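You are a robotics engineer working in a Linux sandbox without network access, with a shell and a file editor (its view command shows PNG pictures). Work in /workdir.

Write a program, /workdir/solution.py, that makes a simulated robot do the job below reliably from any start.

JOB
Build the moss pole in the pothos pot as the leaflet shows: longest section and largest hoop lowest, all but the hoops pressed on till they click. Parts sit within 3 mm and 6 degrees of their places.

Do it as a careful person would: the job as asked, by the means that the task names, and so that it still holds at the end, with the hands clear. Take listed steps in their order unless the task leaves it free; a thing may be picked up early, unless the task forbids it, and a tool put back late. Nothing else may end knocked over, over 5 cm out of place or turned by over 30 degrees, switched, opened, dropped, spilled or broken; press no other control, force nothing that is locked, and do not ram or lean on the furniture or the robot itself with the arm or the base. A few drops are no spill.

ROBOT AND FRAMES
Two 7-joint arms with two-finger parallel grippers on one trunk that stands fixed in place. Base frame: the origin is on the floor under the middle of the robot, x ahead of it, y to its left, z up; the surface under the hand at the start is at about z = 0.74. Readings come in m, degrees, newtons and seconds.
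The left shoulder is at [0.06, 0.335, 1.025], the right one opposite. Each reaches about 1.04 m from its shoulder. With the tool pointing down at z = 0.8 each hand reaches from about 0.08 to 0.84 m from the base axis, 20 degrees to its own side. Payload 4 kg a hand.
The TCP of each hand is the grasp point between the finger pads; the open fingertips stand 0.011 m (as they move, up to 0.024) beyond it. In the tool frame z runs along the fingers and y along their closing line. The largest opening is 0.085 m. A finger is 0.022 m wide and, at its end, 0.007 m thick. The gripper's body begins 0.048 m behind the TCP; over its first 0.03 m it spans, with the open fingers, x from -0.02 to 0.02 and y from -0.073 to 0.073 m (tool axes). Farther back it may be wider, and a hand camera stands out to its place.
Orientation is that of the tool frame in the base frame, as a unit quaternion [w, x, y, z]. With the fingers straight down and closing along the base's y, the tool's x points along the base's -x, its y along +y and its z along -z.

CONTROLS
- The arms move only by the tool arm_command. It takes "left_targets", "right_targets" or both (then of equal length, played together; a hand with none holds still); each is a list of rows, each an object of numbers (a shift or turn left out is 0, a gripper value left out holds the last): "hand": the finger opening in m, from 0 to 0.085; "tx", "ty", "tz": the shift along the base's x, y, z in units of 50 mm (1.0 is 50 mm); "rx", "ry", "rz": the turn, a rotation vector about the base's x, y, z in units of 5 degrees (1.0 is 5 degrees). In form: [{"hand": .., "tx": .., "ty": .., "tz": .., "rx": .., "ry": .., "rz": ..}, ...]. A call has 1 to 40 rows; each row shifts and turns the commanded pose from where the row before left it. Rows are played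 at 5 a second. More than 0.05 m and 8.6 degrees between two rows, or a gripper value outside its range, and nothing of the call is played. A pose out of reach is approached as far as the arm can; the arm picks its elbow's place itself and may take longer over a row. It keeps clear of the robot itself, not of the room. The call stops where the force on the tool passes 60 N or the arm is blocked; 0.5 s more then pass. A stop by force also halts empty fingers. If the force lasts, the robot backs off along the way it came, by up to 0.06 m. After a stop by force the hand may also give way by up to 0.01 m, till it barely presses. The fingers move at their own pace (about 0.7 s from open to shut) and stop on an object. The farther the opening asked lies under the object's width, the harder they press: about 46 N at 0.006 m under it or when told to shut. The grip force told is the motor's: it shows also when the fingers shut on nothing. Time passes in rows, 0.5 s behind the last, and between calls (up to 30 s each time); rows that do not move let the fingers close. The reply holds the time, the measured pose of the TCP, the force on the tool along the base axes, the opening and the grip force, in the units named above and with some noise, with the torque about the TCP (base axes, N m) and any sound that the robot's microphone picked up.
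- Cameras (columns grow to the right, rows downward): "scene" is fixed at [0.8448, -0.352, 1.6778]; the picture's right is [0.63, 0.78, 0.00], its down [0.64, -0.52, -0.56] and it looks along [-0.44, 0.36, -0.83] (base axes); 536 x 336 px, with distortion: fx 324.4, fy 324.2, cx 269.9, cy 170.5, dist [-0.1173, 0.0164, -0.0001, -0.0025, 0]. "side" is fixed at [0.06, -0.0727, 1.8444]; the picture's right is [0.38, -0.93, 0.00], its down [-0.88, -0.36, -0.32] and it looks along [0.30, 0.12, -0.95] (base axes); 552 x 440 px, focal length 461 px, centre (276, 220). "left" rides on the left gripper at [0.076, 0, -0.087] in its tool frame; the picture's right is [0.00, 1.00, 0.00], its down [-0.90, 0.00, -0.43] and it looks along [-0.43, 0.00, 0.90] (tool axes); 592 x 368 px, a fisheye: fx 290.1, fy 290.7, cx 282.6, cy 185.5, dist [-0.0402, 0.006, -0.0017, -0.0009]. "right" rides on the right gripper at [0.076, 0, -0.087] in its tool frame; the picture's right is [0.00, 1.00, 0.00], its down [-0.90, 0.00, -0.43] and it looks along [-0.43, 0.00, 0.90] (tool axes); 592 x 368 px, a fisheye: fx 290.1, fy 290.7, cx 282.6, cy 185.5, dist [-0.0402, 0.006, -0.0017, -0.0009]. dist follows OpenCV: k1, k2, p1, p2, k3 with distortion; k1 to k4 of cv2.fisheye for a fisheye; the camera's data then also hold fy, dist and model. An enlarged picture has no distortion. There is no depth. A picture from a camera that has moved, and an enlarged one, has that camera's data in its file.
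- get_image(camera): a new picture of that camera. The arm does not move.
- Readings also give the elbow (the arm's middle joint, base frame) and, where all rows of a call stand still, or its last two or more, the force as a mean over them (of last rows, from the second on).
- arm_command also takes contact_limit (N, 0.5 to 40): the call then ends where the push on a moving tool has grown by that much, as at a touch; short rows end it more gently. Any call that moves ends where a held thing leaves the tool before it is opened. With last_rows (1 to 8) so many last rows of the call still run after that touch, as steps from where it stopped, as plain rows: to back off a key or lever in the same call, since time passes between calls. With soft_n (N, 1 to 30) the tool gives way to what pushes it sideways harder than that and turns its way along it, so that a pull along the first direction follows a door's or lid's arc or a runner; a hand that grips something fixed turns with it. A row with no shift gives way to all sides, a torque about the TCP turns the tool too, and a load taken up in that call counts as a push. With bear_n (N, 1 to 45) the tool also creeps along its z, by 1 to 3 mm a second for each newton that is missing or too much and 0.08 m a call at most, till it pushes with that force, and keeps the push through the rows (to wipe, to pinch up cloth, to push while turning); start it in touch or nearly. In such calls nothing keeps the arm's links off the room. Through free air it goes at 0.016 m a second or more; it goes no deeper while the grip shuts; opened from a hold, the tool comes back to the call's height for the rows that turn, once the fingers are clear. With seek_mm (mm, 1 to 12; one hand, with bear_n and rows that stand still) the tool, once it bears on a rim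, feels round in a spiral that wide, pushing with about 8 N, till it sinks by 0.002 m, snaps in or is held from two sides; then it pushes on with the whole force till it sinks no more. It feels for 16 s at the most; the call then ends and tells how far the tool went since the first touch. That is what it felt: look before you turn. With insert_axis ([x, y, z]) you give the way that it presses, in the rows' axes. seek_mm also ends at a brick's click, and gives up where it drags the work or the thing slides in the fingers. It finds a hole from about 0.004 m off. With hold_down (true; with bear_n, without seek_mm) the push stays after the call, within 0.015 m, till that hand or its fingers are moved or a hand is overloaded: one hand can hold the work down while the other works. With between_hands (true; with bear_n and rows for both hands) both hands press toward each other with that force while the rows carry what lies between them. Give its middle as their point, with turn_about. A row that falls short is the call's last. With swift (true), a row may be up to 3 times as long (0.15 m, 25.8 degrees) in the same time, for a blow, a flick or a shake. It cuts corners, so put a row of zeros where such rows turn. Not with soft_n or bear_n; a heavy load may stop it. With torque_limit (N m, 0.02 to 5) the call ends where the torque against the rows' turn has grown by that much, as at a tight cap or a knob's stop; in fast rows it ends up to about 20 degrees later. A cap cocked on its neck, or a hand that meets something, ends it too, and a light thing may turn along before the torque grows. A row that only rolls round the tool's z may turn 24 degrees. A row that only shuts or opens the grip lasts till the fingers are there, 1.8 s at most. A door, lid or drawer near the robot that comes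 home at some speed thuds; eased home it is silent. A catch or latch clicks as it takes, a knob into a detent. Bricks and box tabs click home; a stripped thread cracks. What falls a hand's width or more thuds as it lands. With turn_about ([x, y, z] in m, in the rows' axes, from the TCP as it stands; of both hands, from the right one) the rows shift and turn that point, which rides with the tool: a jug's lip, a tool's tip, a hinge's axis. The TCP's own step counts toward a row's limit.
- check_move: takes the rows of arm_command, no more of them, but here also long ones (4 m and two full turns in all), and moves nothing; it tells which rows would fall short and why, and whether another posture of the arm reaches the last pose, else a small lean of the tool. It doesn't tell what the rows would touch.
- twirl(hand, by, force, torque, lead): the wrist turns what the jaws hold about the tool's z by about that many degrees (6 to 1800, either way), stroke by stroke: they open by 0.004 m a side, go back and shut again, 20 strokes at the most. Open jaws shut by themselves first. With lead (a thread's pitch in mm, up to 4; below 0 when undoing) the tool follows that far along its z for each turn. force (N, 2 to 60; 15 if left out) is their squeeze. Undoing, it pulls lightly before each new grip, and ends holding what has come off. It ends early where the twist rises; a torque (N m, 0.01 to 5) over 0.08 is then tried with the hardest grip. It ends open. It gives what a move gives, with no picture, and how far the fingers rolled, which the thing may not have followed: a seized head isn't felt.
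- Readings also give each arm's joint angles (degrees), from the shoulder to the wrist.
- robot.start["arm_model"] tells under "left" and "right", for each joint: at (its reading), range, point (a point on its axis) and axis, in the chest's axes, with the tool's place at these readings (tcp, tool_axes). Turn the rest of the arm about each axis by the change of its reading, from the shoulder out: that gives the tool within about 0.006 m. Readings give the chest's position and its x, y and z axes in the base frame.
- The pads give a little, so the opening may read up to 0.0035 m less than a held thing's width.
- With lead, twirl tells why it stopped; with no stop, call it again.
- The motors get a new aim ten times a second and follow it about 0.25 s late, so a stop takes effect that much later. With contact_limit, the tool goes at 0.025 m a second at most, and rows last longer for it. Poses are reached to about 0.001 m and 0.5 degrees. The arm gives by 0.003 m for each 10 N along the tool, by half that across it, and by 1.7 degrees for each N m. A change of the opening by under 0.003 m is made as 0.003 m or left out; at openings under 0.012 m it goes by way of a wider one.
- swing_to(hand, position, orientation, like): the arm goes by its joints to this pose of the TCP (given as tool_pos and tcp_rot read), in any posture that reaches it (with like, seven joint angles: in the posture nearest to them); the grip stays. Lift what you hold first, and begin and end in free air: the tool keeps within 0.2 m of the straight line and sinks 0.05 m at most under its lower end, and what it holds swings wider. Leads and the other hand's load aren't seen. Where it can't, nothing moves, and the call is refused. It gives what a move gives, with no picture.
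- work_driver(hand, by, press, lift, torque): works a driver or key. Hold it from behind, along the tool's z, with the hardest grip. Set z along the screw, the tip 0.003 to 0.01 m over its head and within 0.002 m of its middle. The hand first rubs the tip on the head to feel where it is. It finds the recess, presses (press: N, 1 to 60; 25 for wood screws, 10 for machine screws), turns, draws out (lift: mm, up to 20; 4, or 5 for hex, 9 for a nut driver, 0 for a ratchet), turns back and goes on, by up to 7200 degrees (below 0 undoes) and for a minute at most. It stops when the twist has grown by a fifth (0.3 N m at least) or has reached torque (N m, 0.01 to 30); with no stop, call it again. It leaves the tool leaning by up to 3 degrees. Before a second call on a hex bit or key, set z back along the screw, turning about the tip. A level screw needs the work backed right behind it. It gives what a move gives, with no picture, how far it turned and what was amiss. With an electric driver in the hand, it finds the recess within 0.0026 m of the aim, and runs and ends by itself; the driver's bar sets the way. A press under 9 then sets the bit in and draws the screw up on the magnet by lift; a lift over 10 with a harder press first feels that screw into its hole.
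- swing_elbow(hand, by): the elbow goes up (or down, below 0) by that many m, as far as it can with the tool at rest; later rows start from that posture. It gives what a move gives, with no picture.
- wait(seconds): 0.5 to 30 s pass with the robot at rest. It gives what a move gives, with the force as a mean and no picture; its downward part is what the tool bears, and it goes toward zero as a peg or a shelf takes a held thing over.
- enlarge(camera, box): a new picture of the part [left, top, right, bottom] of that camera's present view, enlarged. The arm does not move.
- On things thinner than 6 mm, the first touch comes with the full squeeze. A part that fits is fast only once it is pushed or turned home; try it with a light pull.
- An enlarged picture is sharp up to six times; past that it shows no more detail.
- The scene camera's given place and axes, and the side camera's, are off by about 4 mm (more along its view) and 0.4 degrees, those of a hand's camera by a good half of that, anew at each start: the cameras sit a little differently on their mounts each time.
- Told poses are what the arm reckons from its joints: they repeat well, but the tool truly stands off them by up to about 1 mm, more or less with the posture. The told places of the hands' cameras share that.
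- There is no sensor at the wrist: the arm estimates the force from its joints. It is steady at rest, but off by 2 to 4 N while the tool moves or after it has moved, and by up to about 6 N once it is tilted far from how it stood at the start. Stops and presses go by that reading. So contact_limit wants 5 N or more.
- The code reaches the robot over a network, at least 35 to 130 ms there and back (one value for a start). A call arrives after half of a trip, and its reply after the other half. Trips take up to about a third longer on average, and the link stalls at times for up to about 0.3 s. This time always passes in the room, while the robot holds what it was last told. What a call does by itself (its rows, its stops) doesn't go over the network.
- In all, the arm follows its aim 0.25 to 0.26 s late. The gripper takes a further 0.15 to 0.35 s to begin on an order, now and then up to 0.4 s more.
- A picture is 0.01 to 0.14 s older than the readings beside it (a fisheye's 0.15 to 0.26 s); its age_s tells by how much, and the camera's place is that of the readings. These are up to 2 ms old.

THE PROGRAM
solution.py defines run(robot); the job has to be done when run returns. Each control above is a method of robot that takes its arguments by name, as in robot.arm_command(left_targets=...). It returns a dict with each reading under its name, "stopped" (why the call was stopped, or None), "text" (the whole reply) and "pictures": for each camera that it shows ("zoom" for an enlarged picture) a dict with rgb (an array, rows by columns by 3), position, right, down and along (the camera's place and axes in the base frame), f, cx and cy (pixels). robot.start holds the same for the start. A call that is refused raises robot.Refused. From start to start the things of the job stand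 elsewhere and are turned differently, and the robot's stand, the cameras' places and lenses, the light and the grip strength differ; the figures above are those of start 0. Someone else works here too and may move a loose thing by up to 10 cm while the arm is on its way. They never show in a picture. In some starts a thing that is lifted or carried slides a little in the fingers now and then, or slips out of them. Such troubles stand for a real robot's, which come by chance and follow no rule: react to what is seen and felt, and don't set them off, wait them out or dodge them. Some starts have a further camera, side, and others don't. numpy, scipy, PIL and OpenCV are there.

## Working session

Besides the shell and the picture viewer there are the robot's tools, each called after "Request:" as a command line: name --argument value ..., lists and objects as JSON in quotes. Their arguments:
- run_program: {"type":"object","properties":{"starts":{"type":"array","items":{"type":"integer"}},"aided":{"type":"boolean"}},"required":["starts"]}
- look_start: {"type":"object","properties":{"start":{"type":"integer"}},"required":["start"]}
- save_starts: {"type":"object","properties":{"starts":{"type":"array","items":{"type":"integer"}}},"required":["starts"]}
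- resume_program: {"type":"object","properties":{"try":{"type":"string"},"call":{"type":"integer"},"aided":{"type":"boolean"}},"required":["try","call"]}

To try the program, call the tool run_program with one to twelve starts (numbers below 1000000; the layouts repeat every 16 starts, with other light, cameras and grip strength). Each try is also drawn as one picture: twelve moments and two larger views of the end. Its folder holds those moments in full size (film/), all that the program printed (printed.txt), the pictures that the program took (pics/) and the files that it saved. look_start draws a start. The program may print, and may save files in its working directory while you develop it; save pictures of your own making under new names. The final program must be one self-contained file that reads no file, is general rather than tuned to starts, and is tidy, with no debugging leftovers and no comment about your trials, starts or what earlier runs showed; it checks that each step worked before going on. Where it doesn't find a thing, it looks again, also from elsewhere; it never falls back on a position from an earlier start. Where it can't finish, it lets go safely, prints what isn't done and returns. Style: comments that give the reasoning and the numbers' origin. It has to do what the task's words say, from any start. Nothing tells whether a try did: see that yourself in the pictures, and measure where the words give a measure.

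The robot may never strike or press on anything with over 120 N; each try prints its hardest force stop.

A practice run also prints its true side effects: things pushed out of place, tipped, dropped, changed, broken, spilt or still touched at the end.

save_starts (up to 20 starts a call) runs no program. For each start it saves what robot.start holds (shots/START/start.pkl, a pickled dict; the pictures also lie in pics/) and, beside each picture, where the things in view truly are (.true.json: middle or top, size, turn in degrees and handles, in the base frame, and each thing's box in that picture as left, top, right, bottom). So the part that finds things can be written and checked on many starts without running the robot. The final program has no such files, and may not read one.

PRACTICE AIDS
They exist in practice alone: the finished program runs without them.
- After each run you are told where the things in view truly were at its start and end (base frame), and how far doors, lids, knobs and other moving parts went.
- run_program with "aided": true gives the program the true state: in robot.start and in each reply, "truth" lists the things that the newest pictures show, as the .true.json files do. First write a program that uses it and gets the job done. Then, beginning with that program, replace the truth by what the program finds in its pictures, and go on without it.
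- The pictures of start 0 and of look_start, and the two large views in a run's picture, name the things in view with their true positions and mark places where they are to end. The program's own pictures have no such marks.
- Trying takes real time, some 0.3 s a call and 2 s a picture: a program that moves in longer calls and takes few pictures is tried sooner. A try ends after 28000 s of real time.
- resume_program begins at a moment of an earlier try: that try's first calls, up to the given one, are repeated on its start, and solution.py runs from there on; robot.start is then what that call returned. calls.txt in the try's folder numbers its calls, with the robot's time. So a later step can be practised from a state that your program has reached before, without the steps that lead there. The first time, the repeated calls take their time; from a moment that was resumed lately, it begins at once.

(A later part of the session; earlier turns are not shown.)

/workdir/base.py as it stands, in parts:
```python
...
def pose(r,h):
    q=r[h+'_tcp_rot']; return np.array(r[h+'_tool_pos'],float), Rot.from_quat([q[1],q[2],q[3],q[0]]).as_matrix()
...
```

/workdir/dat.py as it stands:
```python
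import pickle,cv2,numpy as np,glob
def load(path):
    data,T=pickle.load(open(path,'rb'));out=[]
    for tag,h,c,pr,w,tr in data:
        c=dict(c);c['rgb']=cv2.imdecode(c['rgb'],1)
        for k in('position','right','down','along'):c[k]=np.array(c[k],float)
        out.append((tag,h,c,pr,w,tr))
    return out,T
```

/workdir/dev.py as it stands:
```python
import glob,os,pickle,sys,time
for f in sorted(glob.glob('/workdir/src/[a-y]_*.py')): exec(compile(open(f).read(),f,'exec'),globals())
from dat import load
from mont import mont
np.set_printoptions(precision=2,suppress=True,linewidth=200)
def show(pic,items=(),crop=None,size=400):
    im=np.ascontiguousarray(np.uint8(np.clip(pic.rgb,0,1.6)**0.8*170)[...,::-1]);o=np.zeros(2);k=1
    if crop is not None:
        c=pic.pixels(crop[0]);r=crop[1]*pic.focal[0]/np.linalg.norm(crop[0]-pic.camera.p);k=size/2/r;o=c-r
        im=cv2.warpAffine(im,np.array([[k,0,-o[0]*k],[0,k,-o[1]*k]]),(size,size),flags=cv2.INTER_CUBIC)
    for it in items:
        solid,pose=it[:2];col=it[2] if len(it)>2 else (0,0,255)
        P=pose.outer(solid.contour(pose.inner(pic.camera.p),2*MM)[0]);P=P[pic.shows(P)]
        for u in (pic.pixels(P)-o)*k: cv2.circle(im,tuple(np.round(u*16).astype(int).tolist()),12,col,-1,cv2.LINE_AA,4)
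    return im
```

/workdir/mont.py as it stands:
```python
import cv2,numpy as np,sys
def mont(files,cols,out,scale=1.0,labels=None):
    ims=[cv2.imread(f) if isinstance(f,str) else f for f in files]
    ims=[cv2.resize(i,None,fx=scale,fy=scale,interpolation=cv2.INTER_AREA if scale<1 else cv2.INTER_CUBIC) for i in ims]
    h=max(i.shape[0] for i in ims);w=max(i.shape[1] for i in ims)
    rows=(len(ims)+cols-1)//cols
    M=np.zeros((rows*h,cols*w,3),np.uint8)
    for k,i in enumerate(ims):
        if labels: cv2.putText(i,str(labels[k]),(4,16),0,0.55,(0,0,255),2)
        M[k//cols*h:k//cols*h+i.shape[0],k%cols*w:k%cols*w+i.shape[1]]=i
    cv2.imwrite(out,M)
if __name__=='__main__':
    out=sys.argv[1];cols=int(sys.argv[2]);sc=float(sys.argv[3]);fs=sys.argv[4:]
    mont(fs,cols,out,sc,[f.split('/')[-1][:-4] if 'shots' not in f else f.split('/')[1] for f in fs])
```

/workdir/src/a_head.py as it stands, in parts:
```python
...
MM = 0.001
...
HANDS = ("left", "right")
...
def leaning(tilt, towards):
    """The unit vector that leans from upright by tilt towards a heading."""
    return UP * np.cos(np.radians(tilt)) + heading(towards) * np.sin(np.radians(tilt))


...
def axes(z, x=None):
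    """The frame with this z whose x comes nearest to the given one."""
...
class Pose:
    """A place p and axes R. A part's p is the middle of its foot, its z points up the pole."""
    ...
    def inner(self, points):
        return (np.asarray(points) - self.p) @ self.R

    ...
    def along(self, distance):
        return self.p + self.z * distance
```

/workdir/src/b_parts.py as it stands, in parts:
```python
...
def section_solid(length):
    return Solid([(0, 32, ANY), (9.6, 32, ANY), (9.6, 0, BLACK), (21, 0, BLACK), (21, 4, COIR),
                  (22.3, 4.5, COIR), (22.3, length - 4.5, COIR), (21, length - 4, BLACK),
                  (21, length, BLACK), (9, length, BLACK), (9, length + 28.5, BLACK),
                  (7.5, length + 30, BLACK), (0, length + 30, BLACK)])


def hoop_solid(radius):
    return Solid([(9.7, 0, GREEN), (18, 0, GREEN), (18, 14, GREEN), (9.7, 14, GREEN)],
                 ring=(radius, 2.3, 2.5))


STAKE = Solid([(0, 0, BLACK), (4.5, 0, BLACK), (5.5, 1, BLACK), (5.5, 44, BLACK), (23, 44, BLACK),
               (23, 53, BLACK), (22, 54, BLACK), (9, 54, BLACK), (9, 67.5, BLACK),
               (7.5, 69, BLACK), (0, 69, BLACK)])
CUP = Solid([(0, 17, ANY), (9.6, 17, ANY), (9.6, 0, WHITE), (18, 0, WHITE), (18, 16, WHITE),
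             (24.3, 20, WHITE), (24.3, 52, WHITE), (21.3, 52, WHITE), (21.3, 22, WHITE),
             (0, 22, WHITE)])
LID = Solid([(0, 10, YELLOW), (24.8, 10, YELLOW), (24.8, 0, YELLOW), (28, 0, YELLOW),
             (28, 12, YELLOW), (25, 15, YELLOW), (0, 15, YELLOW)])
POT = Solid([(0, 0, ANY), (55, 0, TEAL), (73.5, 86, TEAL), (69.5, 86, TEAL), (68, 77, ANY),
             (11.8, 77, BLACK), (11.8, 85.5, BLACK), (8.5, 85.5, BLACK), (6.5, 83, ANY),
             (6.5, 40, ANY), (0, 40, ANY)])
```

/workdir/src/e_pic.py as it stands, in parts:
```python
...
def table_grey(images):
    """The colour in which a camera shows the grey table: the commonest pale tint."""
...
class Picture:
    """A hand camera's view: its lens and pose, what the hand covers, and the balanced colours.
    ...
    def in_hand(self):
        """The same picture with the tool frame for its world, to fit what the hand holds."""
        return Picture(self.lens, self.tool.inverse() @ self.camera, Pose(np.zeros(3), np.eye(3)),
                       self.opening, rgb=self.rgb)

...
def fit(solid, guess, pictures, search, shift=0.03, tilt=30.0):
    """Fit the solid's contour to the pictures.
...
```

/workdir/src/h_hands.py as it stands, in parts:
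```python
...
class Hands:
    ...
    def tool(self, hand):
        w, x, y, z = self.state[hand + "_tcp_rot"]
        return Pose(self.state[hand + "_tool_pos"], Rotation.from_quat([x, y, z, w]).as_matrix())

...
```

Request:
run_program --starts '[0,4]' --aided true

```text
start 0: the program ran to its end; ended at 240 s after 194 calls; force stops 0; side effects: none; picture: runs/014_start0/film.png
truly, at the start (base frame, m): potted pothos middle [0.342, 0.034, 0.815], turned 5.0 degrees; large hoop middle [0.479, -0.208, 0.756], turned -93.0 degrees; medium hoop middle [0.472, -0.346, 0.756], turned -93.0 degrees; small hoop middle [0.319, -0.163, 0.756], turned -127.0 degrees; black stake middle [0.533, 0.449, 0.763], turned -15.0 degrees; long coir section middle [0.451, 0.391, 0.772], turned 144.0 degrees; medium coir section middle [0.385, 0.443, 0.772], turned 29.0 degrees; short coir section middle [0.367, 0.256, 0.772], turned -83.0 degrees; white drip cup middle [0.345, -0.34, 0.775], turned -119.0 degrees; yellow lid middle [0.236, -0.271, 0.754], turned 155.0 degrees; right pole parts board middle [0.406, -0.265, 0.744], turned -93.0 degrees; left pole parts board middle [0.378, 0.348, 0.768], turned -93.0 degrees; pole leaflet middle [0.721, -0.022, 0.873], turned -97.0 degrees
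truly, at the end (base frame, m): potted pothos middle [0.342, 0.034, 0.815], turned 5.0 degrees; large hoop middle [0.479, -0.208, 0.756], turned -93.0 degrees; medium hoop middle [0.472, -0.346, 0.756], turned -93.0 degrees; small hoop middle [0.319, -0.163, 0.756], turned -127.0 degrees; black stake middle [0.533, 0.449, 0.763], turned -15.0 degrees; long coir section middle [0.451, 0.391, 0.772], turned 144.0 degrees; medium coir section middle [0.385, 0.443, 0.772], turned 29.0 degrees; short coir section middle [0.367, 0.256, 0.772], turned -83.0 degrees; white drip cup middle [0.345, -0.34, 0.775], turned -119.0 degrees; yellow lid middle [0.236, -0.271, 0.754], turned 155.0 degrees; right pole parts board middle [0.406, -0.265, 0.744], turned -93.0 degrees; left pole parts board middle [0.378, 0.348, 0.768], turned -93.0 degrees; green tape gun middle [0.396, 0.698, 0.769], turned 4.0 degrees
truly, parts that move: brown carton right wall turns from 90 (shut) to 0 (open) degrees: 2 at the start, 2 to 2 on the way, 2 at the end; brown carton right top flap turns from 90 (shut) to 0 (open) degrees: -0 at the start, -0 to -0 on the way, -0 at the end; brown carton right bottom flap turns from 90 (shut) to 0 (open) degrees: -0 at the start, -0 to -0 on the way, -0 at the end

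start 4: the program ran to its end; ended at 213 s after 176 calls; force stops 0; side effects: none; picture: runs/014_start4/film.png
truly, at the start (base frame, m): potted pothos middle [0.651, -0.056, 0.815], turned 94.0 degrees; large hoop middle [0.586, -0.264, 0.756], turned -175.0 degrees; medium hoop middle [0.686, -0.437, 0.756], turned -128.0 degrees; small hoop middle [0.408, -0.138, 0.747], turned 53.0 degrees; black stake middle [0.689, 0.107, 0.772], turned -68.0 degrees; long coir section middle [0.597, 0.534, 0.762], turned 90.0 degrees; medium coir section middle [0.602, 0.297, 0.772], turned -50.0 degrees; short coir section middle [0.419, 0.341, 0.772], turned -55.0 degrees; white drip cup middle [0.466, -0.389, 0.775], turned -97.0 degrees; yellow lid middle [0.425, -0.513, 0.756], turned -145.0 degrees; left pole parts board middle [0.55, 0.232, 0.768], turned -91.0 degrees; right pole parts board middle [0.553, -0.374, 0.744], turned -97.0 degrees
truly, at the end (base frame, m): potted pothos middle [0.651, -0.056, 0.815], turned 94.0 degrees; large hoop middle [0.586, -0.264, 0.756], turned -175.0 degrees; medium hoop middle [0.686, -0.437, 0.756], turned -128.0 degrees; small hoop middle [0.408, -0.138, 0.747], turned 53.0 degrees; black stake middle [0.689, 0.107, 0.772], turned -68.0 degrees; long coir section middle [0.597, 0.534, 0.762], turned 90.0 degrees; medium coir section middle [0.602, 0.297, 0.772], turned -50.0 degrees; short coir section middle [0.419, 0.341, 0.772], turned -55.0 degrees; white drip cup middle [0.466, -0.389, 0.775], turned -97.0 degrees; yellow lid middle [0.425, -0.513, 0.756], turned -145.0 degrees; right pole parts board middle [0.553, -0.374, 0.744], turned -97.0 degrees; green tape gun middle [0.546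, 0.598, 0.769], turned 4.0 degrees
truly, parts that move: brown carton right bottom flap turns from 90 (shut) to 0 (open) degrees: -0 at the start, -0 to -0 on the way, -0 at the end; brown carton right wall turns from 90 (shut) to 0 (open) degrees: 2 at the start, 2 to 2 on the way, 2 at the end; brown carton right top flap turns from 90 (shut) to 0 (open) degrees: -0 at the start, -0 to -0 on the way, -0 at the end; brown carton back top flap turns from 90 (shut) to 0 (open) degrees: 0 at the start, 0 to 0 on the way, 0 at the end; brown carton back wall turns from 90 (shut) to 0 (open) degrees: 178 at the start, 178 to 178 on the way, 178 at the end; brown carton back bottom flap turns from 90 (shut) to 0 (open) degrees: 0 at the start, 0 to 0 on the way, 0 at the end
no look medium hoop
no look yellow lid
```

Request:
run_program --starts '[1,2,3,5,6,8,9,10,11,12,13,15]' --aided true

```text
start 1: the program ran to its end; ended at 222 s after 190 calls; force stops 0; side effects: none; picture: runs/015_start1/film.png
truly, at the start (base frame, m): potted pothos middle [0.487, 0.078, 0.815], turned 94.0 degrees; large hoop middle [0.598, -0.15, 0.756], turned 110.0 degrees; medium hoop middle [0.56, -0.317, 0.756], turned -152.0 degrees; small hoop middle [0.39, -0.148, 0.756], turned -126.0 degrees; black stake middle [0.372, 0.237, 0.772], turned -89.0 degrees; long coir section middle [0.594, 0.545, 0.771], turned -42.0 degrees; medium coir section middle [0.514, 0.466, 0.772], turned 54.0 degrees; short coir section middle [0.43, 0.441, 0.772], turned 49.0 degrees; white drip cup middle [0.429, -0.254, 0.775], turned -109.0 degrees; yellow lid middle [0.342, -0.359, 0.755], turned 52.0 degrees; left pole parts board middle [0.485, 0.39, 0.768],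 turned -85.0 degrees; right pole parts board middle [0.497, -0.225, 0.744], turned -86.0 degrees; pole leaflet middle [0.823, 0.034, 0.873], turned -98.0 degrees
truly, at the end (base frame, m): potted pothos middle [0.487, 0.078, 0.815], turned 94.0 degrees; large hoop middle [0.598, -0.15, 0.756], turned 110.0 degrees; medium hoop middle [0.56, -0.317, 0.756], turned -152.0 degrees; small hoop middle [0.39, -0.148, 0.756], turned -126.0 degrees; black stake middle [0.372, 0.237, 0.772], turned -89.0 degrees; long coir section middle [0.594, 0.545, 0.771], turned -42.0 degrees; medium coir section middle [0.514, 0.466, 0.772], turned 54.0 degrees; short coir section middle [0.43, 0.441, 0.772], turned 49.0 degrees; white drip cup middle [0.429, -0.254, 0.775], turned -109.0 degrees; yellow lid middle [0.342, -0.359, 0.755], turned 52.0 degrees; right pole parts board middle [0.497, -0.225, 0.744], turned -86.0 degrees; left pole parts board middle [0.485, 0.39, 0.768], turned -85.0 degrees
truly, parts that move: brown carton right top flap turns from 90 (shut) to 0 (open) degrees: -0 at the start, -0 to -0 on the way, -0 at the end; brown carton right wall turns from 90 (shut) to 0 (open) degrees: 2 at the start, 2 to 2 on the way, 2 at the end

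start 2: the program ran to its end; ended at 228 s after 184 calls; force stops 0; side effects: none; picture: runs/015_start2/film.png
truly, at the start (base frame, m): potted pothos middle [0.484, 0.046, 0.815], turned -83.0 degrees; large hoop middle [0.546, -0.154, 0.756], turned -90.0 degrees; medium hoop middle [0.505, -0.296, 0.756], turned -78.0 degrees; small hoop middle [0.36, -0.157, 0.756], turned -54.0 degrees; black stake middle [0.63, 0.346, 0.763], turned 160.0 degrees; long coir section middle [0.471, 0.382, 0.771], turned 23.0 degrees; medium coir section middle [0.434, 0.454, 0.771], turned 98.0 degrees; short coir section middle [0.381, 0.223, 0.771], turned -3.0 degrees; white drip cup middle [0.371, -0.3, 0.775], turned -90.0 degrees; yellow lid middle [0.439, -0.418, 0.756], turned 161.0 degrees; right pole parts board middle [0.456, -0.276, 0.744], turned -90.0 degrees; left pole parts board middle [0.469, 0.342, 0.768], turned -94.0 degrees
truly, at the end (base frame, m): potted pothos middle [0.484, 0.046, 0.815], turned -83.0 degrees; large hoop middle [0.546, -0.154, 0.756], turned -90.0 degrees; medium hoop middle [0.505, -0.296, 0.756], turned -78.0 degrees; small hoop middle [0.36, -0.157, 0.756], turned -54.0 degrees; black stake middle [0.63, 0.346, 0.763], turned 160.0 degrees; long coir section middle [0.471, 0.382, 0.771], turned 23.0 degrees; medium coir section middle [0.434, 0.454, 0.771], turned 98.0 degrees; short coir section middle [0.381, 0.223, 0.771], turned -3.0 degrees; white drip cup middle [0.371, -0.3, 0.775], turned -90.0 degrees; yellow lid middle [0.439, -0.418, 0.756], turned 161.0 degrees; right pole parts board middle [0.456, -0.276, 0.744], turned -90.0 degrees; left pole parts board middle [0.469, 0.342,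 0.768], turned -94.0 degrees; green tape gun middle [0.446, 0.698, 0.769], turned 4.0 degrees
truly, parts that move: brown carton right top flap turns from 90 (shut) to 0 (open) degrees: -0 at the start, -0 to -0 on the way, -0 at the end; brown carton right wall turns from 90 (shut) to 0 (open) degrees: 2 at the start, 2 to 2 on the way, 2 at the end; brown carton right bottom flap turns from 90 (shut) to 0 (open) degrees: -0 at the start, -0 to -0 on the way, -0 at the end
no look yellow lid

start 3: the program ran to its end; ended at 222 s after 175 calls; force stops 0; side effects: none; picture: runs/015_start3/film.png
truly, at the start (base frame, m): potted pothos middle [0.424, -0.039, 0.815], turned -180.0 degrees; large hoop middle [0.49, -0.24, 0.756], turned 66.0 degrees; medium hoop middle [0.528, -0.413, 0.756], turned 172.0 degrees; small hoop middle [0.303, -0.27, 0.755], turned -77.0 degrees; black stake middle [0.324, 0.21, 0.772], turned 28.0 degrees; long coir section middle [0.454, 0.391, 0.772], turned 116.0 degrees; medium coir section middle [0.517, 0.317, 0.771], turned -36.0 degrees; short coir section middle [0.325, 0.3, 0.771], turned -108.0 degrees; white drip cup middle [0.382, -0.368, 0.775], turned 4.0 degrees; yellow lid middle [0.35, -0.467, 0.756], turned 103.0 degrees; right pole parts board middle [0.469, -0.322, 0.744], turned -88.0 degrees; left pole parts board middle [0.433, 0.24, 0.768], turned -91.0 degrees; pole leaflet middle [0.772, 0.011, 0.873], turned -96.0 degrees
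truly, at the end (base frame, m): potted pothos middle [0.424, -0.039, 0.815], turned -180.0 degrees; large hoop middle [0.49, -0.24, 0.756], turned 66.0 degrees; medium hoop middle [0.528, -0.413, 0.756], turned 172.0 degrees; small hoop middle [0.303, -0.27, 0.755], turned -77.0 degrees; black stake middle [0.324, 0.21, 0.772], turned 28.0 degrees; long coir section middle [0.454, 0.391, 0.772], turned 116.0 degrees; medium coir section middle [0.517, 0.317, 0.771], turned -36.0 degrees; short coir section middle [0.325, 0.3, 0.771], turned -108.0 degrees; white drip cup middle [0.382, -0.368, 0.775], turned 4.0 degrees; yellow lid middle [0.35, -0.467, 0.756], turned 103.0 degrees; right pole parts board middle [0.469, -0.322, 0.744], turned -88.0 degrees; green tape gun middle [0.446, 0.648, 0.769], turned 4.0 degrees
truly, parts that move: brown carton right wall turns from 90 (shut) to 0 (open) degrees: 2 at the start, 2 to 2 on the way, 2 at the end; brown carton right bottom flap turns from 90 (shut) to 0 (open) degrees: -0 at the start, -0 to -0 on the way, -0 at the end
no look medium hoop
no look yellow lid

start 5: the program ran to its end; ended at 236 s after 193 calls; force stops 0; side effects: none; picture: runs/015_start5/film.png
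truly, at the start (base frame, m): potted pothos middle [0.52, 0.048, 0.815], turned -97.0 degrees; large hoop middle [0.623, -0.169, 0.756], turned -74.0 degrees; medium hoop middle [0.645, -0.351, 0.756], turned -89.0 degrees; small hoop middle [0.415, -0.195, 0.756], turned 30.0 degrees; black stake middle [0.416, 0.341, 0.767], turned -41.0 degrees; long coir section middle [0.671, 0.628, 0.762], turned -108.0 degrees; medium coir section middle [0.685, 0.383, 0.772], turned -76.0 degrees; short coir section middle [0.625, 0.309, 0.772], turned -167.0 degrees; white drip cup middle [0.49, -0.3, 0.775], turned -89.0 degrees; yellow lid middle [0.455, -0.395, 0.756], turned -75.0 degrees; left pole parts board middle [0.555, 0.335, 0.768], turned -90.0 degrees; right pole parts board middle [0.574, -0.274, 0.744], turned -89.0 degrees
truly, at the end (base frame, m): potted pothos middle [0.52, 0.048, 0.815], turned -97.0 degrees; large hoop middle [0.623, -0.169, 0.756], turned -74.0 degrees; medium hoop middle [0.645, -0.351, 0.756], turned -89.0 degrees; small hoop middle [0.415, -0.195, 0.756], turned 30.0 degrees; black stake middle [0.416, 0.341, 0.767], turned -41.0 degrees; long coir section middle [0.671, 0.628, 0.762], turned -108.0 degrees; medium coir section middle [0.685, 0.383, 0.772], turned -76.0 degrees; short coir section middle [0.625, 0.309, 0.772], turned -167.0 degrees; white drip cup middle [0.49, -0.3, 0.775], turned -89.0 degrees; yellow lid middle [0.455, -0.395, 0.756], turned -75.0 degrees; right pole parts board middle [0.574, -0.274, 0.744], turned -89.0 degrees
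truly, parts that move: brown carton right top flap turns from 90 (shut) to 0 (open) degrees: -0 at the start, -0 to -0 on the way, -0 at the end; brown carton back top flap turns from 90 (shut) to 0 (open) degrees: 0 at the start, 0 to 0 on the way, 0 at the end; brown carton right wall turns from 90 (shut) to 0 (open) degrees: 2 at the start, 2 to 2 on the way, 2 at the end; brown carton back wall turns from 90 (shut) to 0 (open) degrees: 178 at the start, 178 to 178 on the way, 178 at the end; brown carton right bottom flap turns from 90 (shut) to 0 (open) degrees: -0 at the start, -0 to -0 on the way, -0 at the end

start 6: the program ran to its end; ended at 243 s after 193 calls; force stops 0; side effects: none; picture: runs/015_start6/film.png
truly, at the start (base frame, m): potted pothos middle [0.525, 0.127, 0.815], turned -90.0 degrees; large hoop middle [0.568, -0.076, 0.756], turned 83.0 degrees; medium hoop middle [0.636, -0.239, 0.756], turned -35.0 degrees; small hoop middle [0.351, 0.057, 0.747], turned 169.0 degrees; black stake middle [0.439, 0.389, 0.772], turned -118.0 degrees; long coir section middle [0.621, 0.489, 0.771], turned -37.0 degrees; medium coir section middle [0.616, 0.583, 0.771], turned 83.0 degrees; short coir section middle [0.456, 0.31, 0.771], turned -121.0 degrees; white drip cup middle [0.372, -0.186, 0.775], turned 35.0 degrees; yellow lid middle [0.452, -0.31, 0.756], turned -97.0 degrees; left pole parts board middle [0.496, 0.451, 0.768], turned -95.0 degrees; right pole parts board middle [0.505, -0.175, 0.744], turned -90.0 degrees
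truly, at the end (base frame, m): potted pothos middle [0.525, 0.127, 0.815], turned -90.0 degrees; large hoop middle [0.568, -0.076, 0.756], turned 83.0 degrees; medium hoop middle [0.636, -0.239, 0.756], turned -35.0 degrees; small hoop middle [0.351, 0.057, 0.747], turned 169.0 degrees; black stake middle [0.439, 0.389, 0.772], turned -118.0 degrees; long coir section middle [0.621, 0.489, 0.771], turned -37.0 degrees; medium coir section middle [0.616, 0.583, 0.771], turned 83.0 degrees; short coir section middle [0.456, 0.31, 0.771], turned -121.0 degrees; white drip cup middle [0.372, -0.186, 0.775], turned 35.0 degrees; yellow lid middle [0.452, -0.31, 0.756], turned -97.0 degrees; right pole parts board middle [0.505, -0.175, 0.744], turned -90.0 degrees; left pole parts board middle [0.496, 0.451, 0.768], turned -95.0 degrees
truly, parts that move: brown carton right top flap turns from 90 (shut) to 0 (open) degrees: -0 at the start, -0 to -0 on the way, -0 at the end; brown carton right wall turns from 90 (shut) to 0 (open) degrees: 2 at the start, 2 to 2 on the way, 2 at the end

start 8: the program ran to its end; ended at 200 s after 165 calls; force stops 0; side effects: none; picture: runs/015_start8/film.png
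truly, at the start (base frame, m): potted pothos middle [0.509, -0.075, 0.815], turned 8.0 degrees; large hoop middle [0.541, -0.315, 0.756], turned -87.0 degrees; medium hoop middle [0.589, -0.463, 0.756], turned -55.0 degrees; small hoop middle [0.395, -0.303, 0.756], turned -87.0 degrees; black stake middle [0.306, 0.327, 0.772], turned -174.0 degrees; long coir section middle [0.396, 0.343, 0.772], turned 47.0 degrees; medium coir section middle [0.455, 0.377, 0.772], turned 101.0 degrees; short coir section middle [0.59, 0.098, 0.772], turned -171.0 degrees; white drip cup middle [0.357, -0.404, 0.775], turned -177.0 degrees; yellow lid middle [0.329, -0.504, 0.756], turned -113.0 degrees; left pole parts board middle [0.451, 0.239, 0.768], turned -88.0 degrees; right pole parts board middle [0.474, -0.379, 0.744], turned -87.0 degrees; pole leaflet middle [0.759, -0.059, 0.873], turned -90.0 degrees
truly, at the end (base frame, m): potted pothos middle [0.509, -0.075, 0.815], turned 8.0 degrees; large hoop middle [0.541, -0.315, 0.756], turned -87.0 degrees; medium hoop middle [0.589, -0.463, 0.756], turned -55.0 degrees; small hoop middle [0.395, -0.303, 0.756], turned -87.0 degrees; black stake middle [0.306, 0.327, 0.772], turned -174.0 degrees; long coir section middle [0.396, 0.343, 0.772], turned 47.0 degrees; medium coir section middle [0.455, 0.377, 0.772], turned 101.0 degrees; short coir section middle [0.59, 0.098, 0.772], turned -171.0 degrees; white drip cup middle [0.357, -0.404, 0.775], turned -177.0 degrees; yellow lid middle [0.329, -0.504, 0.756], turned -113.0 degrees; right pole parts board middle [0.474, -0.379, 0.744], turned -87.0 degrees; green tape gun middle [0.446, 0.598, 0.769], turned 4.0 degrees
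truly, parts that move: brown carton right bottom flap turns from 90 (shut) to 0 (open) degrees: -0 at the start, -0 to -0 on the way, -0 at the end; brown carton right wall turns from 90 (shut) to 0 (open) degrees: 2 at the start, 2 to 2 on the way, 2 at the end; brown carton right top flap turns from 90 (shut) to 0 (open) degrees: -0 at the start, -0 to -0 on the way, -0 at the end
no look medium hoop
no look white drip cup
no look yellow lid

start 9: the program ran to its end; ended at 245 s after 190 calls; force stops 0; side effects: none; picture: runs/015_start9/film.png
truly, at the start (base frame, m): potted pothos middle [0.541, 0.136, 0.815], turned -101.0 degrees; large hoop middle [0.619, -0.096, 0.756], turned 117.0 degrees; medium hoop middle [0.567, -0.243, 0.756], turned -92.0 degrees; small hoop middle [0.451, -0.062, 0.756], turned -75.0 degrees; black stake middle [0.622, 0.313, 0.772], turned -95.0 degrees; long coir section middle [0.464, 0.51, 0.772], turned 92.0 degrees; medium coir section middle [0.46, 0.571, 0.771], turned -120.0 degrees; short coir section middle [0.34, 0.523, 0.772], turned -117.0 degrees; white drip cup middle [0.414, -0.186, 0.775], turned -92.0 degrees; yellow lid middle [0.38, -0.28, 0.756], turned -151.0 degrees; right pole parts board middle [0.5, -0.163, 0.744], turned -92.0 degrees; left pole parts board middle [0.478, 0.44, 0.768], turned -88.0 degrees; pole leaflet middle [0.817, 0.17, 0.873], turned -89.0 degrees
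truly, at the end (base frame, m): potted pothos middle [0.541, 0.136, 0.815], turned -101.0 degrees; large hoop middle [0.619, -0.096, 0.756], turned 117.0 degrees; medium hoop middle [0.567, -0.243, 0.756], turned -92.0 degrees; small hoop middle [0.451, -0.062, 0.756], turned -75.0 degrees; black stake middle [0.622, 0.313, 0.772], turned -95.0 degrees; long coir section middle [0.464, 0.51, 0.772], turned 92.0 degrees; medium coir section middle [0.46, 0.571, 0.771], turned -120.0 degrees; short coir section middle [0.34, 0.523, 0.772], turned -117.0 degrees; white drip cup middle [0.414, -0.186, 0.775], turned -92.0 degrees; yellow lid middle [0.38, -0.28, 0.756], turned -151.0 degrees; right pole parts board middle [0.5, -0.163, 0.744], turned -92.0 degrees; left pole parts board middle [0.478, 0.44, 0.768], turned -88.0 degrees
truly, parts that move: brown carton right wall turns from 90 (shut) to 0 (open) degrees: 2 at the start, 2 to 2 on the way, 2 at the end; brown carton right bottom flap turns from 90 (shut) to 0 (open) degrees: -0 at the start, -0 to -0 on the way, -0 at the end

start 10: the program ran to its end; ended at 256 s after 194 calls; force stops 0; side effects: none; picture: runs/015_start10/film.png
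truly, at the start (base frame, m): potted pothos middle [0.508, 0.035, 0.815], turned -92.0 degrees; large hoop middle [0.525, -0.215, 0.756], turned -90.0 degrees; medium hoop middle [0.55, -0.374, 0.756], turned -71.0 degrees; small hoop middle [0.294, -0.116, 0.754], turned 23.0 degrees; black stake middle [0.342, 0.278, 0.772], turned -1.0 degrees; long coir section middle [0.468, 0.48, 0.771], turned -5.0 degrees; medium coir section middle [0.553, 0.472, 0.771], turned 175.0 degrees; short coir section middle [0.378, 0.197, 0.771], turned -17.0 degrees; white drip cup middle [0.323, -0.301, 0.775], turned -111.0 degrees; yellow lid middle [0.313, -0.385, 0.756], turned 140.0 degrees; right pole parts board middle [0.455, -0.275, 0.744], turned -90.0 degrees; pole leaflet middle [0.774, -0.098, 0.873], turned -89.0 degrees; left pole parts board middle [0.468, 0.344, 0.768], turned -94.0 degrees
truly, at the end (base frame, m): potted pothos middle [0.508, 0.035, 0.815], turned -92.0 degrees; large hoop middle [0.525, -0.215, 0.756], turned -90.0 degrees; medium hoop middle [0.55, -0.374, 0.756], turned -71.0 degrees; small hoop middle [0.294, -0.116, 0.754], turned 23.0 degrees; black stake middle [0.342, 0.278, 0.772], turned -1.0 degrees; long coir section middle [0.468, 0.48, 0.771], turned -5.0 degrees; medium coir section middle [0.553, 0.472, 0.771], turned 175.0 degrees; short coir section middle [0.378, 0.197, 0.771], turned -17.0 degrees; white drip cup middle [0.323, -0.301, 0.775], turned -111.0 degrees; yellow lid middle [0.313, -0.385, 0.756], turned 140.0 degrees; right pole parts board middle [0.455, -0.275, 0.744], turned -90.0 degrees; left pole parts board middle [0.468, 0.344, 0.768], turned -94.0 degrees; green tape gun middle [0.446, 0.698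, 0.769], turned 4.0 degrees
truly, parts that move: brown carton right wall turns from 90 (shut) to 0 (open) degrees: 2 at the start, 2 to 2 on the way, 2 at the end; brown carton right top flap turns from 90 (shut) to 0 (open) degrees: -0 at the start, -0 to -0 on the way, -0 at the end; brown carton right bottom flap turns from 90 (shut) to 0 (open) degrees: -0 at the start, -0 to -0 on the way, -0 at the end

start 11: the program ran to its end; ended at 221 s after 177 calls; force stops 0; side effects: none; picture: runs/015_start11/film.png
truly, at the start (base frame, m): potted pothos middle [0.535, -0.07, 0.815], turned -90.0 degrees; large hoop middle [0.572, -0.255, 0.756], turned 95.0 degrees; medium hoop middle [0.627, -0.464, 0.756], turned 169.0 degrees; small hoop middle [0.356, -0.219, 0.754], turned -54.0 degrees; black stake middle [0.45, 0.052, 0.757], turned -16.0 degrees; long coir section middle [0.595, 0.382, 0.771], turned -49.0 degrees; medium coir section middle [0.509, 0.281, 0.772], turned -174.0 degrees; short coir section middle [0.658, -0.059, 0.763], turned -88.0 degrees; white drip cup middle [0.441, -0.387, 0.775], turned 115.0 degrees; yellow lid middle [0.5, -0.507, 0.756], turned 163.0 degrees; right pole parts board middle [0.505, -0.375, 0.744], turned -90.0 degrees; left pole parts board middle [0.512, 0.235, 0.768], turned -88.0 degrees; pole leaflet middle [0.812, -0.034, 0.873], turned -89.0 degrees
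truly, at the end (base frame, m): potted pothos middle [0.535, -0.07, 0.815], turned -90.0 degrees; large hoop middle [0.572, -0.255, 0.756], turned 95.0 degrees; medium hoop middle [0.627, -0.464, 0.756], turned 169.0 degrees; small hoop middle [0.356, -0.219, 0.754], turned -54.0 degrees; black stake middle [0.45, 0.052, 0.757], turned -16.0 degrees; long coir section middle [0.595, 0.382, 0.771], turned -49.0 degrees; medium coir section middle [0.509, 0.281, 0.772], turned -174.0 degrees; short coir section middle [0.658, -0.059, 0.763], turned -88.0 degrees; white drip cup middle [0.441, -0.387, 0.775], turned 115.0 degrees; yellow lid middle [0.5, -0.507, 0.756], turned 163.0 degrees; right pole parts board middle [0.505, -0.375, 0.744], turned -90.0 degrees; green tape gun middle [0.497, 0.598, 0.769], turned 4.0 degrees
truly, parts that move: brown carton right bottom flap turns from 90 (shut) to 0 (open) degrees: -0 at the start, -0 to -0 on the way, -0 at the end; brown carton right wall turns from 90 (shut) to 0 (open) degrees: 2 at the start, 2 to 2 on the way, 2 at the end; brown carton right top flap turns from 90 (shut) to 0 (open) degrees: -0 at the start, -0 to -0 on the way, -0 at the end
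no look medium hoop
no look yellow lid

start 12: the program ran to its end; ended at 229 s after 185 calls; force stops 0; side effects: none; picture: runs/015_start12/film.png
truly, at the start (base frame, m): potted pothos middle [0.459, 0.002, 0.815], turned -1.0 degrees; large hoop middle [0.621, -0.197, 0.756], turned -174.0 degrees; medium hoop middle [0.565, -0.36, 0.756], turned -162.0 degrees; small hoop middle [0.446, -0.161, 0.756], turned 91.0 degrees; black stake middle [0.404, 0.492, 0.772], turned 60.0 degrees; long coir section middle [0.578, 0.391, 0.772], turned -62.0 degrees; medium coir section middle [0.465, 0.401, 0.772], turned 99.0 degrees; short coir section middle [0.416, 0.13, 0.763], turned 111.0 degrees; white drip cup middle [0.403, -0.308, 0.775], turned -168.0 degrees; yellow lid middle [0.427, -0.413, 0.756], turned 46.0 degrees; left pole parts board middle [0.49, 0.355, 0.768], turned -96.0 degrees; right pole parts board middle [0.502, -0.271, 0.744], turned -88.0 degrees; pole leaflet middle [0.822, 0.072, 0.873], turned -92.0 degrees
truly, at the end (base frame, m): potted pothos middle [0.459, 0.002, 0.815], turned -1.0 degrees; large hoop middle [0.621, -0.197, 0.756], turned -174.0 degrees; medium hoop middle [0.565, -0.36, 0.756], turned -162.0 degrees; small hoop middle [0.446, -0.161, 0.756], turned 91.0 degrees; black stake middle [0.404, 0.492, 0.772], turned 60.0 degrees; long coir section middle [0.578, 0.391, 0.772], turned -62.0 degrees; medium coir section middle [0.465, 0.401, 0.772], turned 99.0 degrees; short coir section middle [0.416, 0.13, 0.763], turned 111.0 degrees; white drip cup middle [0.403, -0.308, 0.775], turned -168.0 degrees; yellow lid middle [0.427, -0.413, 0.756], turned 46.0 degrees; right pole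 parts board middle [0.502, -0.271, 0.744], turned -88.0 degrees; left pole parts board middle [0.49, 0.355, 0.768], turned -96.0 degrees
truly, parts that move: brown carton right wall turns from 90 (shut) to 0 (open) degrees: 2 at the start, 2 to 2 on the way, 2 at the end; brown carton right bottom flap turns from 90 (shut) to 0 (open) degrees: -0 at the start, -0 to -0 on the way, -0 at the end; brown carton back bottom flap turns from 90 (shut) to 0 (open) degrees: 0 at the start, 0 to 0 on the way, 0 at the end
no look yellow lid

start 13: the program ran to its end; ended at 251 s after 193 calls; force stops 0; side effects: none; picture: runs/015_start13/film.png
truly, at the start (base frame, m): potted pothos middle [0.409, 0.079, 0.815], turned 82.0 degrees; large hoop middle [0.485, -0.14, 0.756], turned -67.0 degrees; medium hoop middle [0.525, -0.303, 0.756], turned -90.0 degrees; small hoop middle [0.326, -0.12, 0.756], turned 87.0 degrees; black stake middle [0.268, 0.293, 0.761], turned 110.0 degrees; long coir section middle [0.52, 0.508, 0.772], turned -178.0 degrees; medium coir section middle [0.422, 0.483, 0.772], turned -135.0 degrees; short coir section middle [0.596, 0.378, 0.772], turned -134.0 degrees; white drip cup middle [0.35, -0.258, 0.775], turned 85.0 degrees; yellow lid middle [0.292, -0.372, 0.753], turned 126.0 degrees; right pole parts board middle [0.455, -0.225, 0.744], turned -90.0 degrees; left pole parts board middle [0.444, 0.378, 0.768], turned -86.0 degrees; pole leaflet middle [0.761, -0.01, 0.873], turned -89.0 degrees
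truly, at the end (base frame, m): potted pothos middle [0.409, 0.079, 0.815], turned 82.0 degrees; large hoop middle [0.485, -0.14, 0.756], turned -67.0 degrees; medium hoop middle [0.525, -0.303, 0.756], turned -90.0 degrees; small hoop middle [0.326, -0.12, 0.756], turned 87.0 degrees; black stake middle [0.268, 0.293, 0.761], turned 110.0 degrees; long coir section middle [0.52, 0.508, 0.772], turned -178.0 degrees; medium coir section middle [0.422, 0.483, 0.772], turned -135.0 degrees; short coir section middle [0.596, 0.378, 0.772], turned -134.0 degrees; white drip cup middle [0.35, -0.258, 0.775], turned 85.0 degrees; yellow lid middle [0.292, -0.372, 0.753], turned 126.0 degrees; right pole parts board middle [0.455, -0.225, 0.744], turned -90.0 degrees; left pole parts board middle [0.444, 0.378, 0.768], turned -86.0 degrees
truly, parts that move: brown carton right wall turns from 90 (shut) to 0 (open) degrees: 2 at the start, 2 to 2 on the way, 2 at the end; brown carton right bottom flap turns from 90 (shut) to 0 (open) degrees: -0 at the start, -0 to -0 on the way, -0 at the end

start 15: the program ran to its end; ended at 236 s after 193 calls; force stops 0; side effects: none; picture: runs/015_start15/film.png
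truly, at the start (base frame, m): potted pothos middle [0.612, 0.148, 0.815], turned -84.0 degrees; large hoop middle [0.62, -0.092, 0.756], turned -83.0 degrees; medium hoop middle [0.638, -0.229, 0.756], turned -83.0 degrees; small hoop middle [0.435, -0.038, 0.756], turned -86.0 degrees; black stake middle [0.44, 0.417, 0.772], turned 31.0 degrees; long coir section middle [0.514, 0.582, 0.771], turned 4.0 degrees; medium coir section middle [0.486, 0.515, 0.795], turned -92.0 degrees; short coir section middle [0.709, 0.438, 0.771], turned 33.0 degrees; white drip cup middle [0.504, -0.205, 0.775], turned 53.0 degrees; yellow lid middle [0.495, -0.326, 0.755], turned 28.0 degrees; right pole parts board middle [0.559, -0.16, 0.744], turned -83.0 degrees; left pole parts board middle [0.544, 0.453, 0.768], turned -92.0 degrees
truly, at the end (base frame, m): potted pothos middle [0.612, 0.148, 0.815], turned -84.0 degrees; large hoop middle [0.62, -0.092, 0.756], turned -83.0 degrees; medium hoop middle [0.638, -0.229, 0.756], turned -83.0 degrees; small hoop middle [0.435, -0.038, 0.756], turned -86.0 degrees; black stake middle [0.44, 0.417, 0.772], turned 31.0 degrees; long coir section middle [0.514, 0.582, 0.771], turned 4.0 degrees; medium coir section middle [0.486, 0.515, 0.795], turned -92.0 degrees; short coir section middle [0.709, 0.438, 0.771], turned 33.0 degrees; white drip cup middle [0.504, -0.205, 0.775], turned 53.0 degrees; yellow lid middle [0.495, -0.326, 0.755], turned 28.0 degrees; right pole parts board middle [0.559, -0.16, 0.744], turned -83.0 degrees; left pole parts board middle [0.544, 0.453, 0.768], turned -92.0 degrees
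truly, parts that move: brown carton right wall turns from 90 (shut) to 0 (open) degrees: 2 at the start, 2 to 2 on the way, 2 at the end; brown carton right bottom flap turns from 90 (shut) to 0 (open) degrees: -0 at the start, -0 to -0 on the way, -0 at the end
```

```bash
cd /workdir; cat > t2.py <<'E'
from dev import *
SOL={'black stake':STAKE,'long coir section':section_solid(80),'medium coir section':section_solid(62),'short coir section':section_solid(44),'large hoop':hoop_solid(58),'medium hoop':hoop_solid(50),'small hoop':hoop_solid(42),'white drip cup':CUP,'yellow lid':LID,'potted pothos':POT}
ALL=[0,1,2,3,4,5,6,8,9,10,11,12,13,15]
I=Pose(np.zeros(3),np.eye(3))
def pics(s,cal=True,want=lambda t:True):
    d,T=load(glob.glob(f'runs/01[45]_start{s}/data.pkl')[0]);G={h:table_grey([x[2]['rgb'] for x in d if x[0]=='survey' and x[1]==h]) for h in HANDS}
    def mk(x,off):
        c=x[2];tool=Pose(*x[3]);return Picture(c,Pose(c['position']+tool.R@off,np.column_stack([c['right'],c['down'],c['along']])),tool,x[4],None,np.float32(c['rgb']/G[x[1]]))
    off={};F={}
    for h in HANDS:
        V=[mk(x,np.zeros(3)).in_hand() for x in d if x[0]=='pads' and x[1]==h]
        for v in V:v.opening=None
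        f=fit(OpenPads,I,V,6*MM,shift=4*MM,tilt=0.01);off[h]=-f.pose.p*cal;F[h]=(f,V)
    return [(x[0],x[1],mk(x,off[x[1]])) for x in d if want(x[0])],T,F
def fitall(s,cal=True):
    P,T,_=pics(s,cal,lambda t:t!='survey');out={}
    for n,S in SOL.items():
        V=[p for t,h,p in P if t==n]
        if not V:continue
        t=T[n];c=np.array(t['centre'])
        if S is POT: G=[Pose([c[0]+a,c[1]+b,0.74],np.eye(3)) for a in(-.02,0,.02) for b in(-.02,0,.02)]
        else:
            hs=[t['yaw']+90,t['yaw']-90] if t['tilt']>40 and S is not STAKE else range(0,360,30) if t['tilt']>3 else [0]
            G=[Pose(c-leaning(t['tilt'],h)*S.height/2,axes(leaning(t['tilt'],h))) for h in hs]
        F=[fit(S,g,V,(14 if S is POT else 8)*MM,tilt=0.3 if S is POT else 30) for g in G];f=max(F,key=lambda f:f.support)
        out[n]=(f,V,t,[h for tt,h,p in P if tt==n][0])
    return out
if __name__=='__main__':
    ims=[]
    for s in ALL:
        P,T,F=pics(s,want=lambda t:t=='survey')
        o=fitall(s,False);e={h:[] for h in HANDS}
        for n,(f,V,t,h) in o.items():
            if 'pot' not in n: e[h].append((np.array(t['centre'])-f.pose.along(SOL[n].height/2))@V[0].tool.R*1e3)
        print(s,*[f"{h} pads {-F[h][0].pose.p*1e3} sup {F[h][0].support:.2f} truth {np.median(e[h],0)} sd {np.std(e[h],0)}" for h in HANDS],sep='\n   ')
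        if s==0:print('mount',np.array([p.tool.inner(p.lens['position']) for t,h,p in P]).std(0)*1e3,np.array([p.tool.inner(p.lens['position']) for t,h,p in P]).mean(0)*1e3)
        if s<2:
            for h in HANDS:ims.append(show(F[h][1][0],[(OpenPads,F[h][0].pose)])[150:500])
    mont(ims,2,'v/a.png')
E
python3 t2.py
```

```text
0
   left pads [ 2.81 -0.82 -3.07] sup 0.60 truth [ 2.27 -1.58 -4.37] sd [0.05 0.37 0.21]
   right pads [0.93 0.66 1.1 ] sup 0.62 truth [-0.27  0.75  0.39] sd [0.38 0.16 0.35]
mount [0.17 0.72 0.29] [ 75.5    0.1  -87.13]
1
   left pads [ 0.16 -0.45  0.53] sup 0.59 truth [ 0.21 -0.54  0.31] sd [0.25 0.28 0.53]
   right pads [-1.35  0.51  0.38] sup 0.58 truth [-2.51 -0.25 -0.21] sd [0.3  0.5  0.38]
2
   left pads [-0.59  3.42 -2.92] sup 0.64 truth [-1.15  2.7  -1.92] sd [5.81 4.59 4.31]
   right pads [-1.63  2.76  5.8 ] sup 0.61 truth [-2.24  2.54  5.31] sd [0.2  0.23 0.41]
3
   left pads [ 3.5  -2.84  0.37] sup 0.59 truth [ 3.61 -0.83 -0.29] sd [0.36 3.38 6.44]
   right pads [-1.45  2.73  1.92] sup 0.64 truth [-3.12  1.99  1.55] sd [0.22 0.63 0.47]
4
   left pads [ 0.85 -1.39 -2.48] sup 0.56 truth [-0.17 -1.42 -3.32] sd [0.14 0.26 0.39]
   right pads [-3.25  0.95  4.2 ] sup 0.48 truth [-3.62  1.9   3.67] sd [0.22 0.4  0.29]
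5
   left pads [ 4.9  -0.72 -3.36] sup 0.49 truth [ 4.1  -1.56 -4.02] sd [0.18 0.34 0.58]
   right pads [1.55 0.5  1.77] sup 0.53 truth [ 0.56 -0.    1.41] sd [0.35 0.3  0.37]
6
   left pads [ 0.29 -1.38 -1.08] sup 0.58 truth [ 0.23 -1.72 -1.58] sd [2.19 3.26 5.74]
   right pads [0.6  0.35 0.56] sup 0.54 truth [ 1.83 -0.5   0.77] sd [0.07 0.15 0.49]
8
   left pads [ 0.7  -0.72  1.73] sup 0.59 truth [ 0.1  -0.88  1.17] sd [0.25 0.29 0.15]
   right pads [ 2.78 -1.39 -3.29] sup 0.66 truth [ 1.57 -0.76 -4.61] sd [0.08 0.2  0.28]
9
   left pads [-0.48 -0.21 -3.34] sup 0.52 truth [-0.48 -1.19 -4.03] sd [0.25 0.16 0.63]
   right pads [ 0.66 -0.49  1.87] sup 0.60 truth [ 1.31 -0.12  1.4 ] sd [0.17 0.37 0.15]
10
   left pads [ 2.63 -1.53  4.05] sup 0.61 truth [ 2.67 -1.28  4.4 ] sd [0.15 0.38 0.36]
   right pads [-0.6  -0.02  1.4 ] sup 0.61 truth [-0.08 -0.07  1.42] sd [0.49 0.2  0.51]
11
   left pads [ 0.04 -1.43 -2.17] sup 0.60 truth [-0.38 -1.58 -2.84] sd [0.24 0.51 0.43]
   right pads [ 2.51  0.56 -3.23] sup 0.59 truth [ 1.65  1.29 -3.19] sd [0.29 0.51 0.49]
12
   left pads [0.9  1.23 0.5 ] sup 0.55 truth [1.41 2.62 0.5 ] sd [0.3  0.51 0.22]
   right pads [ 0.06 -1.2  -0.44] sup 0.60 truth [-1.02 -1.18 -1.02] sd [0.3  0.59 0.4 ]
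13
   left pads [0.36 2.55 0.96] sup 0.59 truth [-1.08  2.82  0.9 ] sd [0.17 0.59 0.44]
   right pads [ 1.78  0.73 -3.12] sup 0.59 truth [ 0.71 -0.34 -3.87] sd [0.54 0.48 0.39]
15
   left pads [ 2.83 -1.31 -1.34] sup 0.54 truth [ 1.04 -1.4  -1.93] sd [1.81 1.88 3.49]
   right pads [-2.57  1.55  1.16] sup 0.55 truth [-3.93  1.75  1.02] sd [0.47 0.53 0.18]
```

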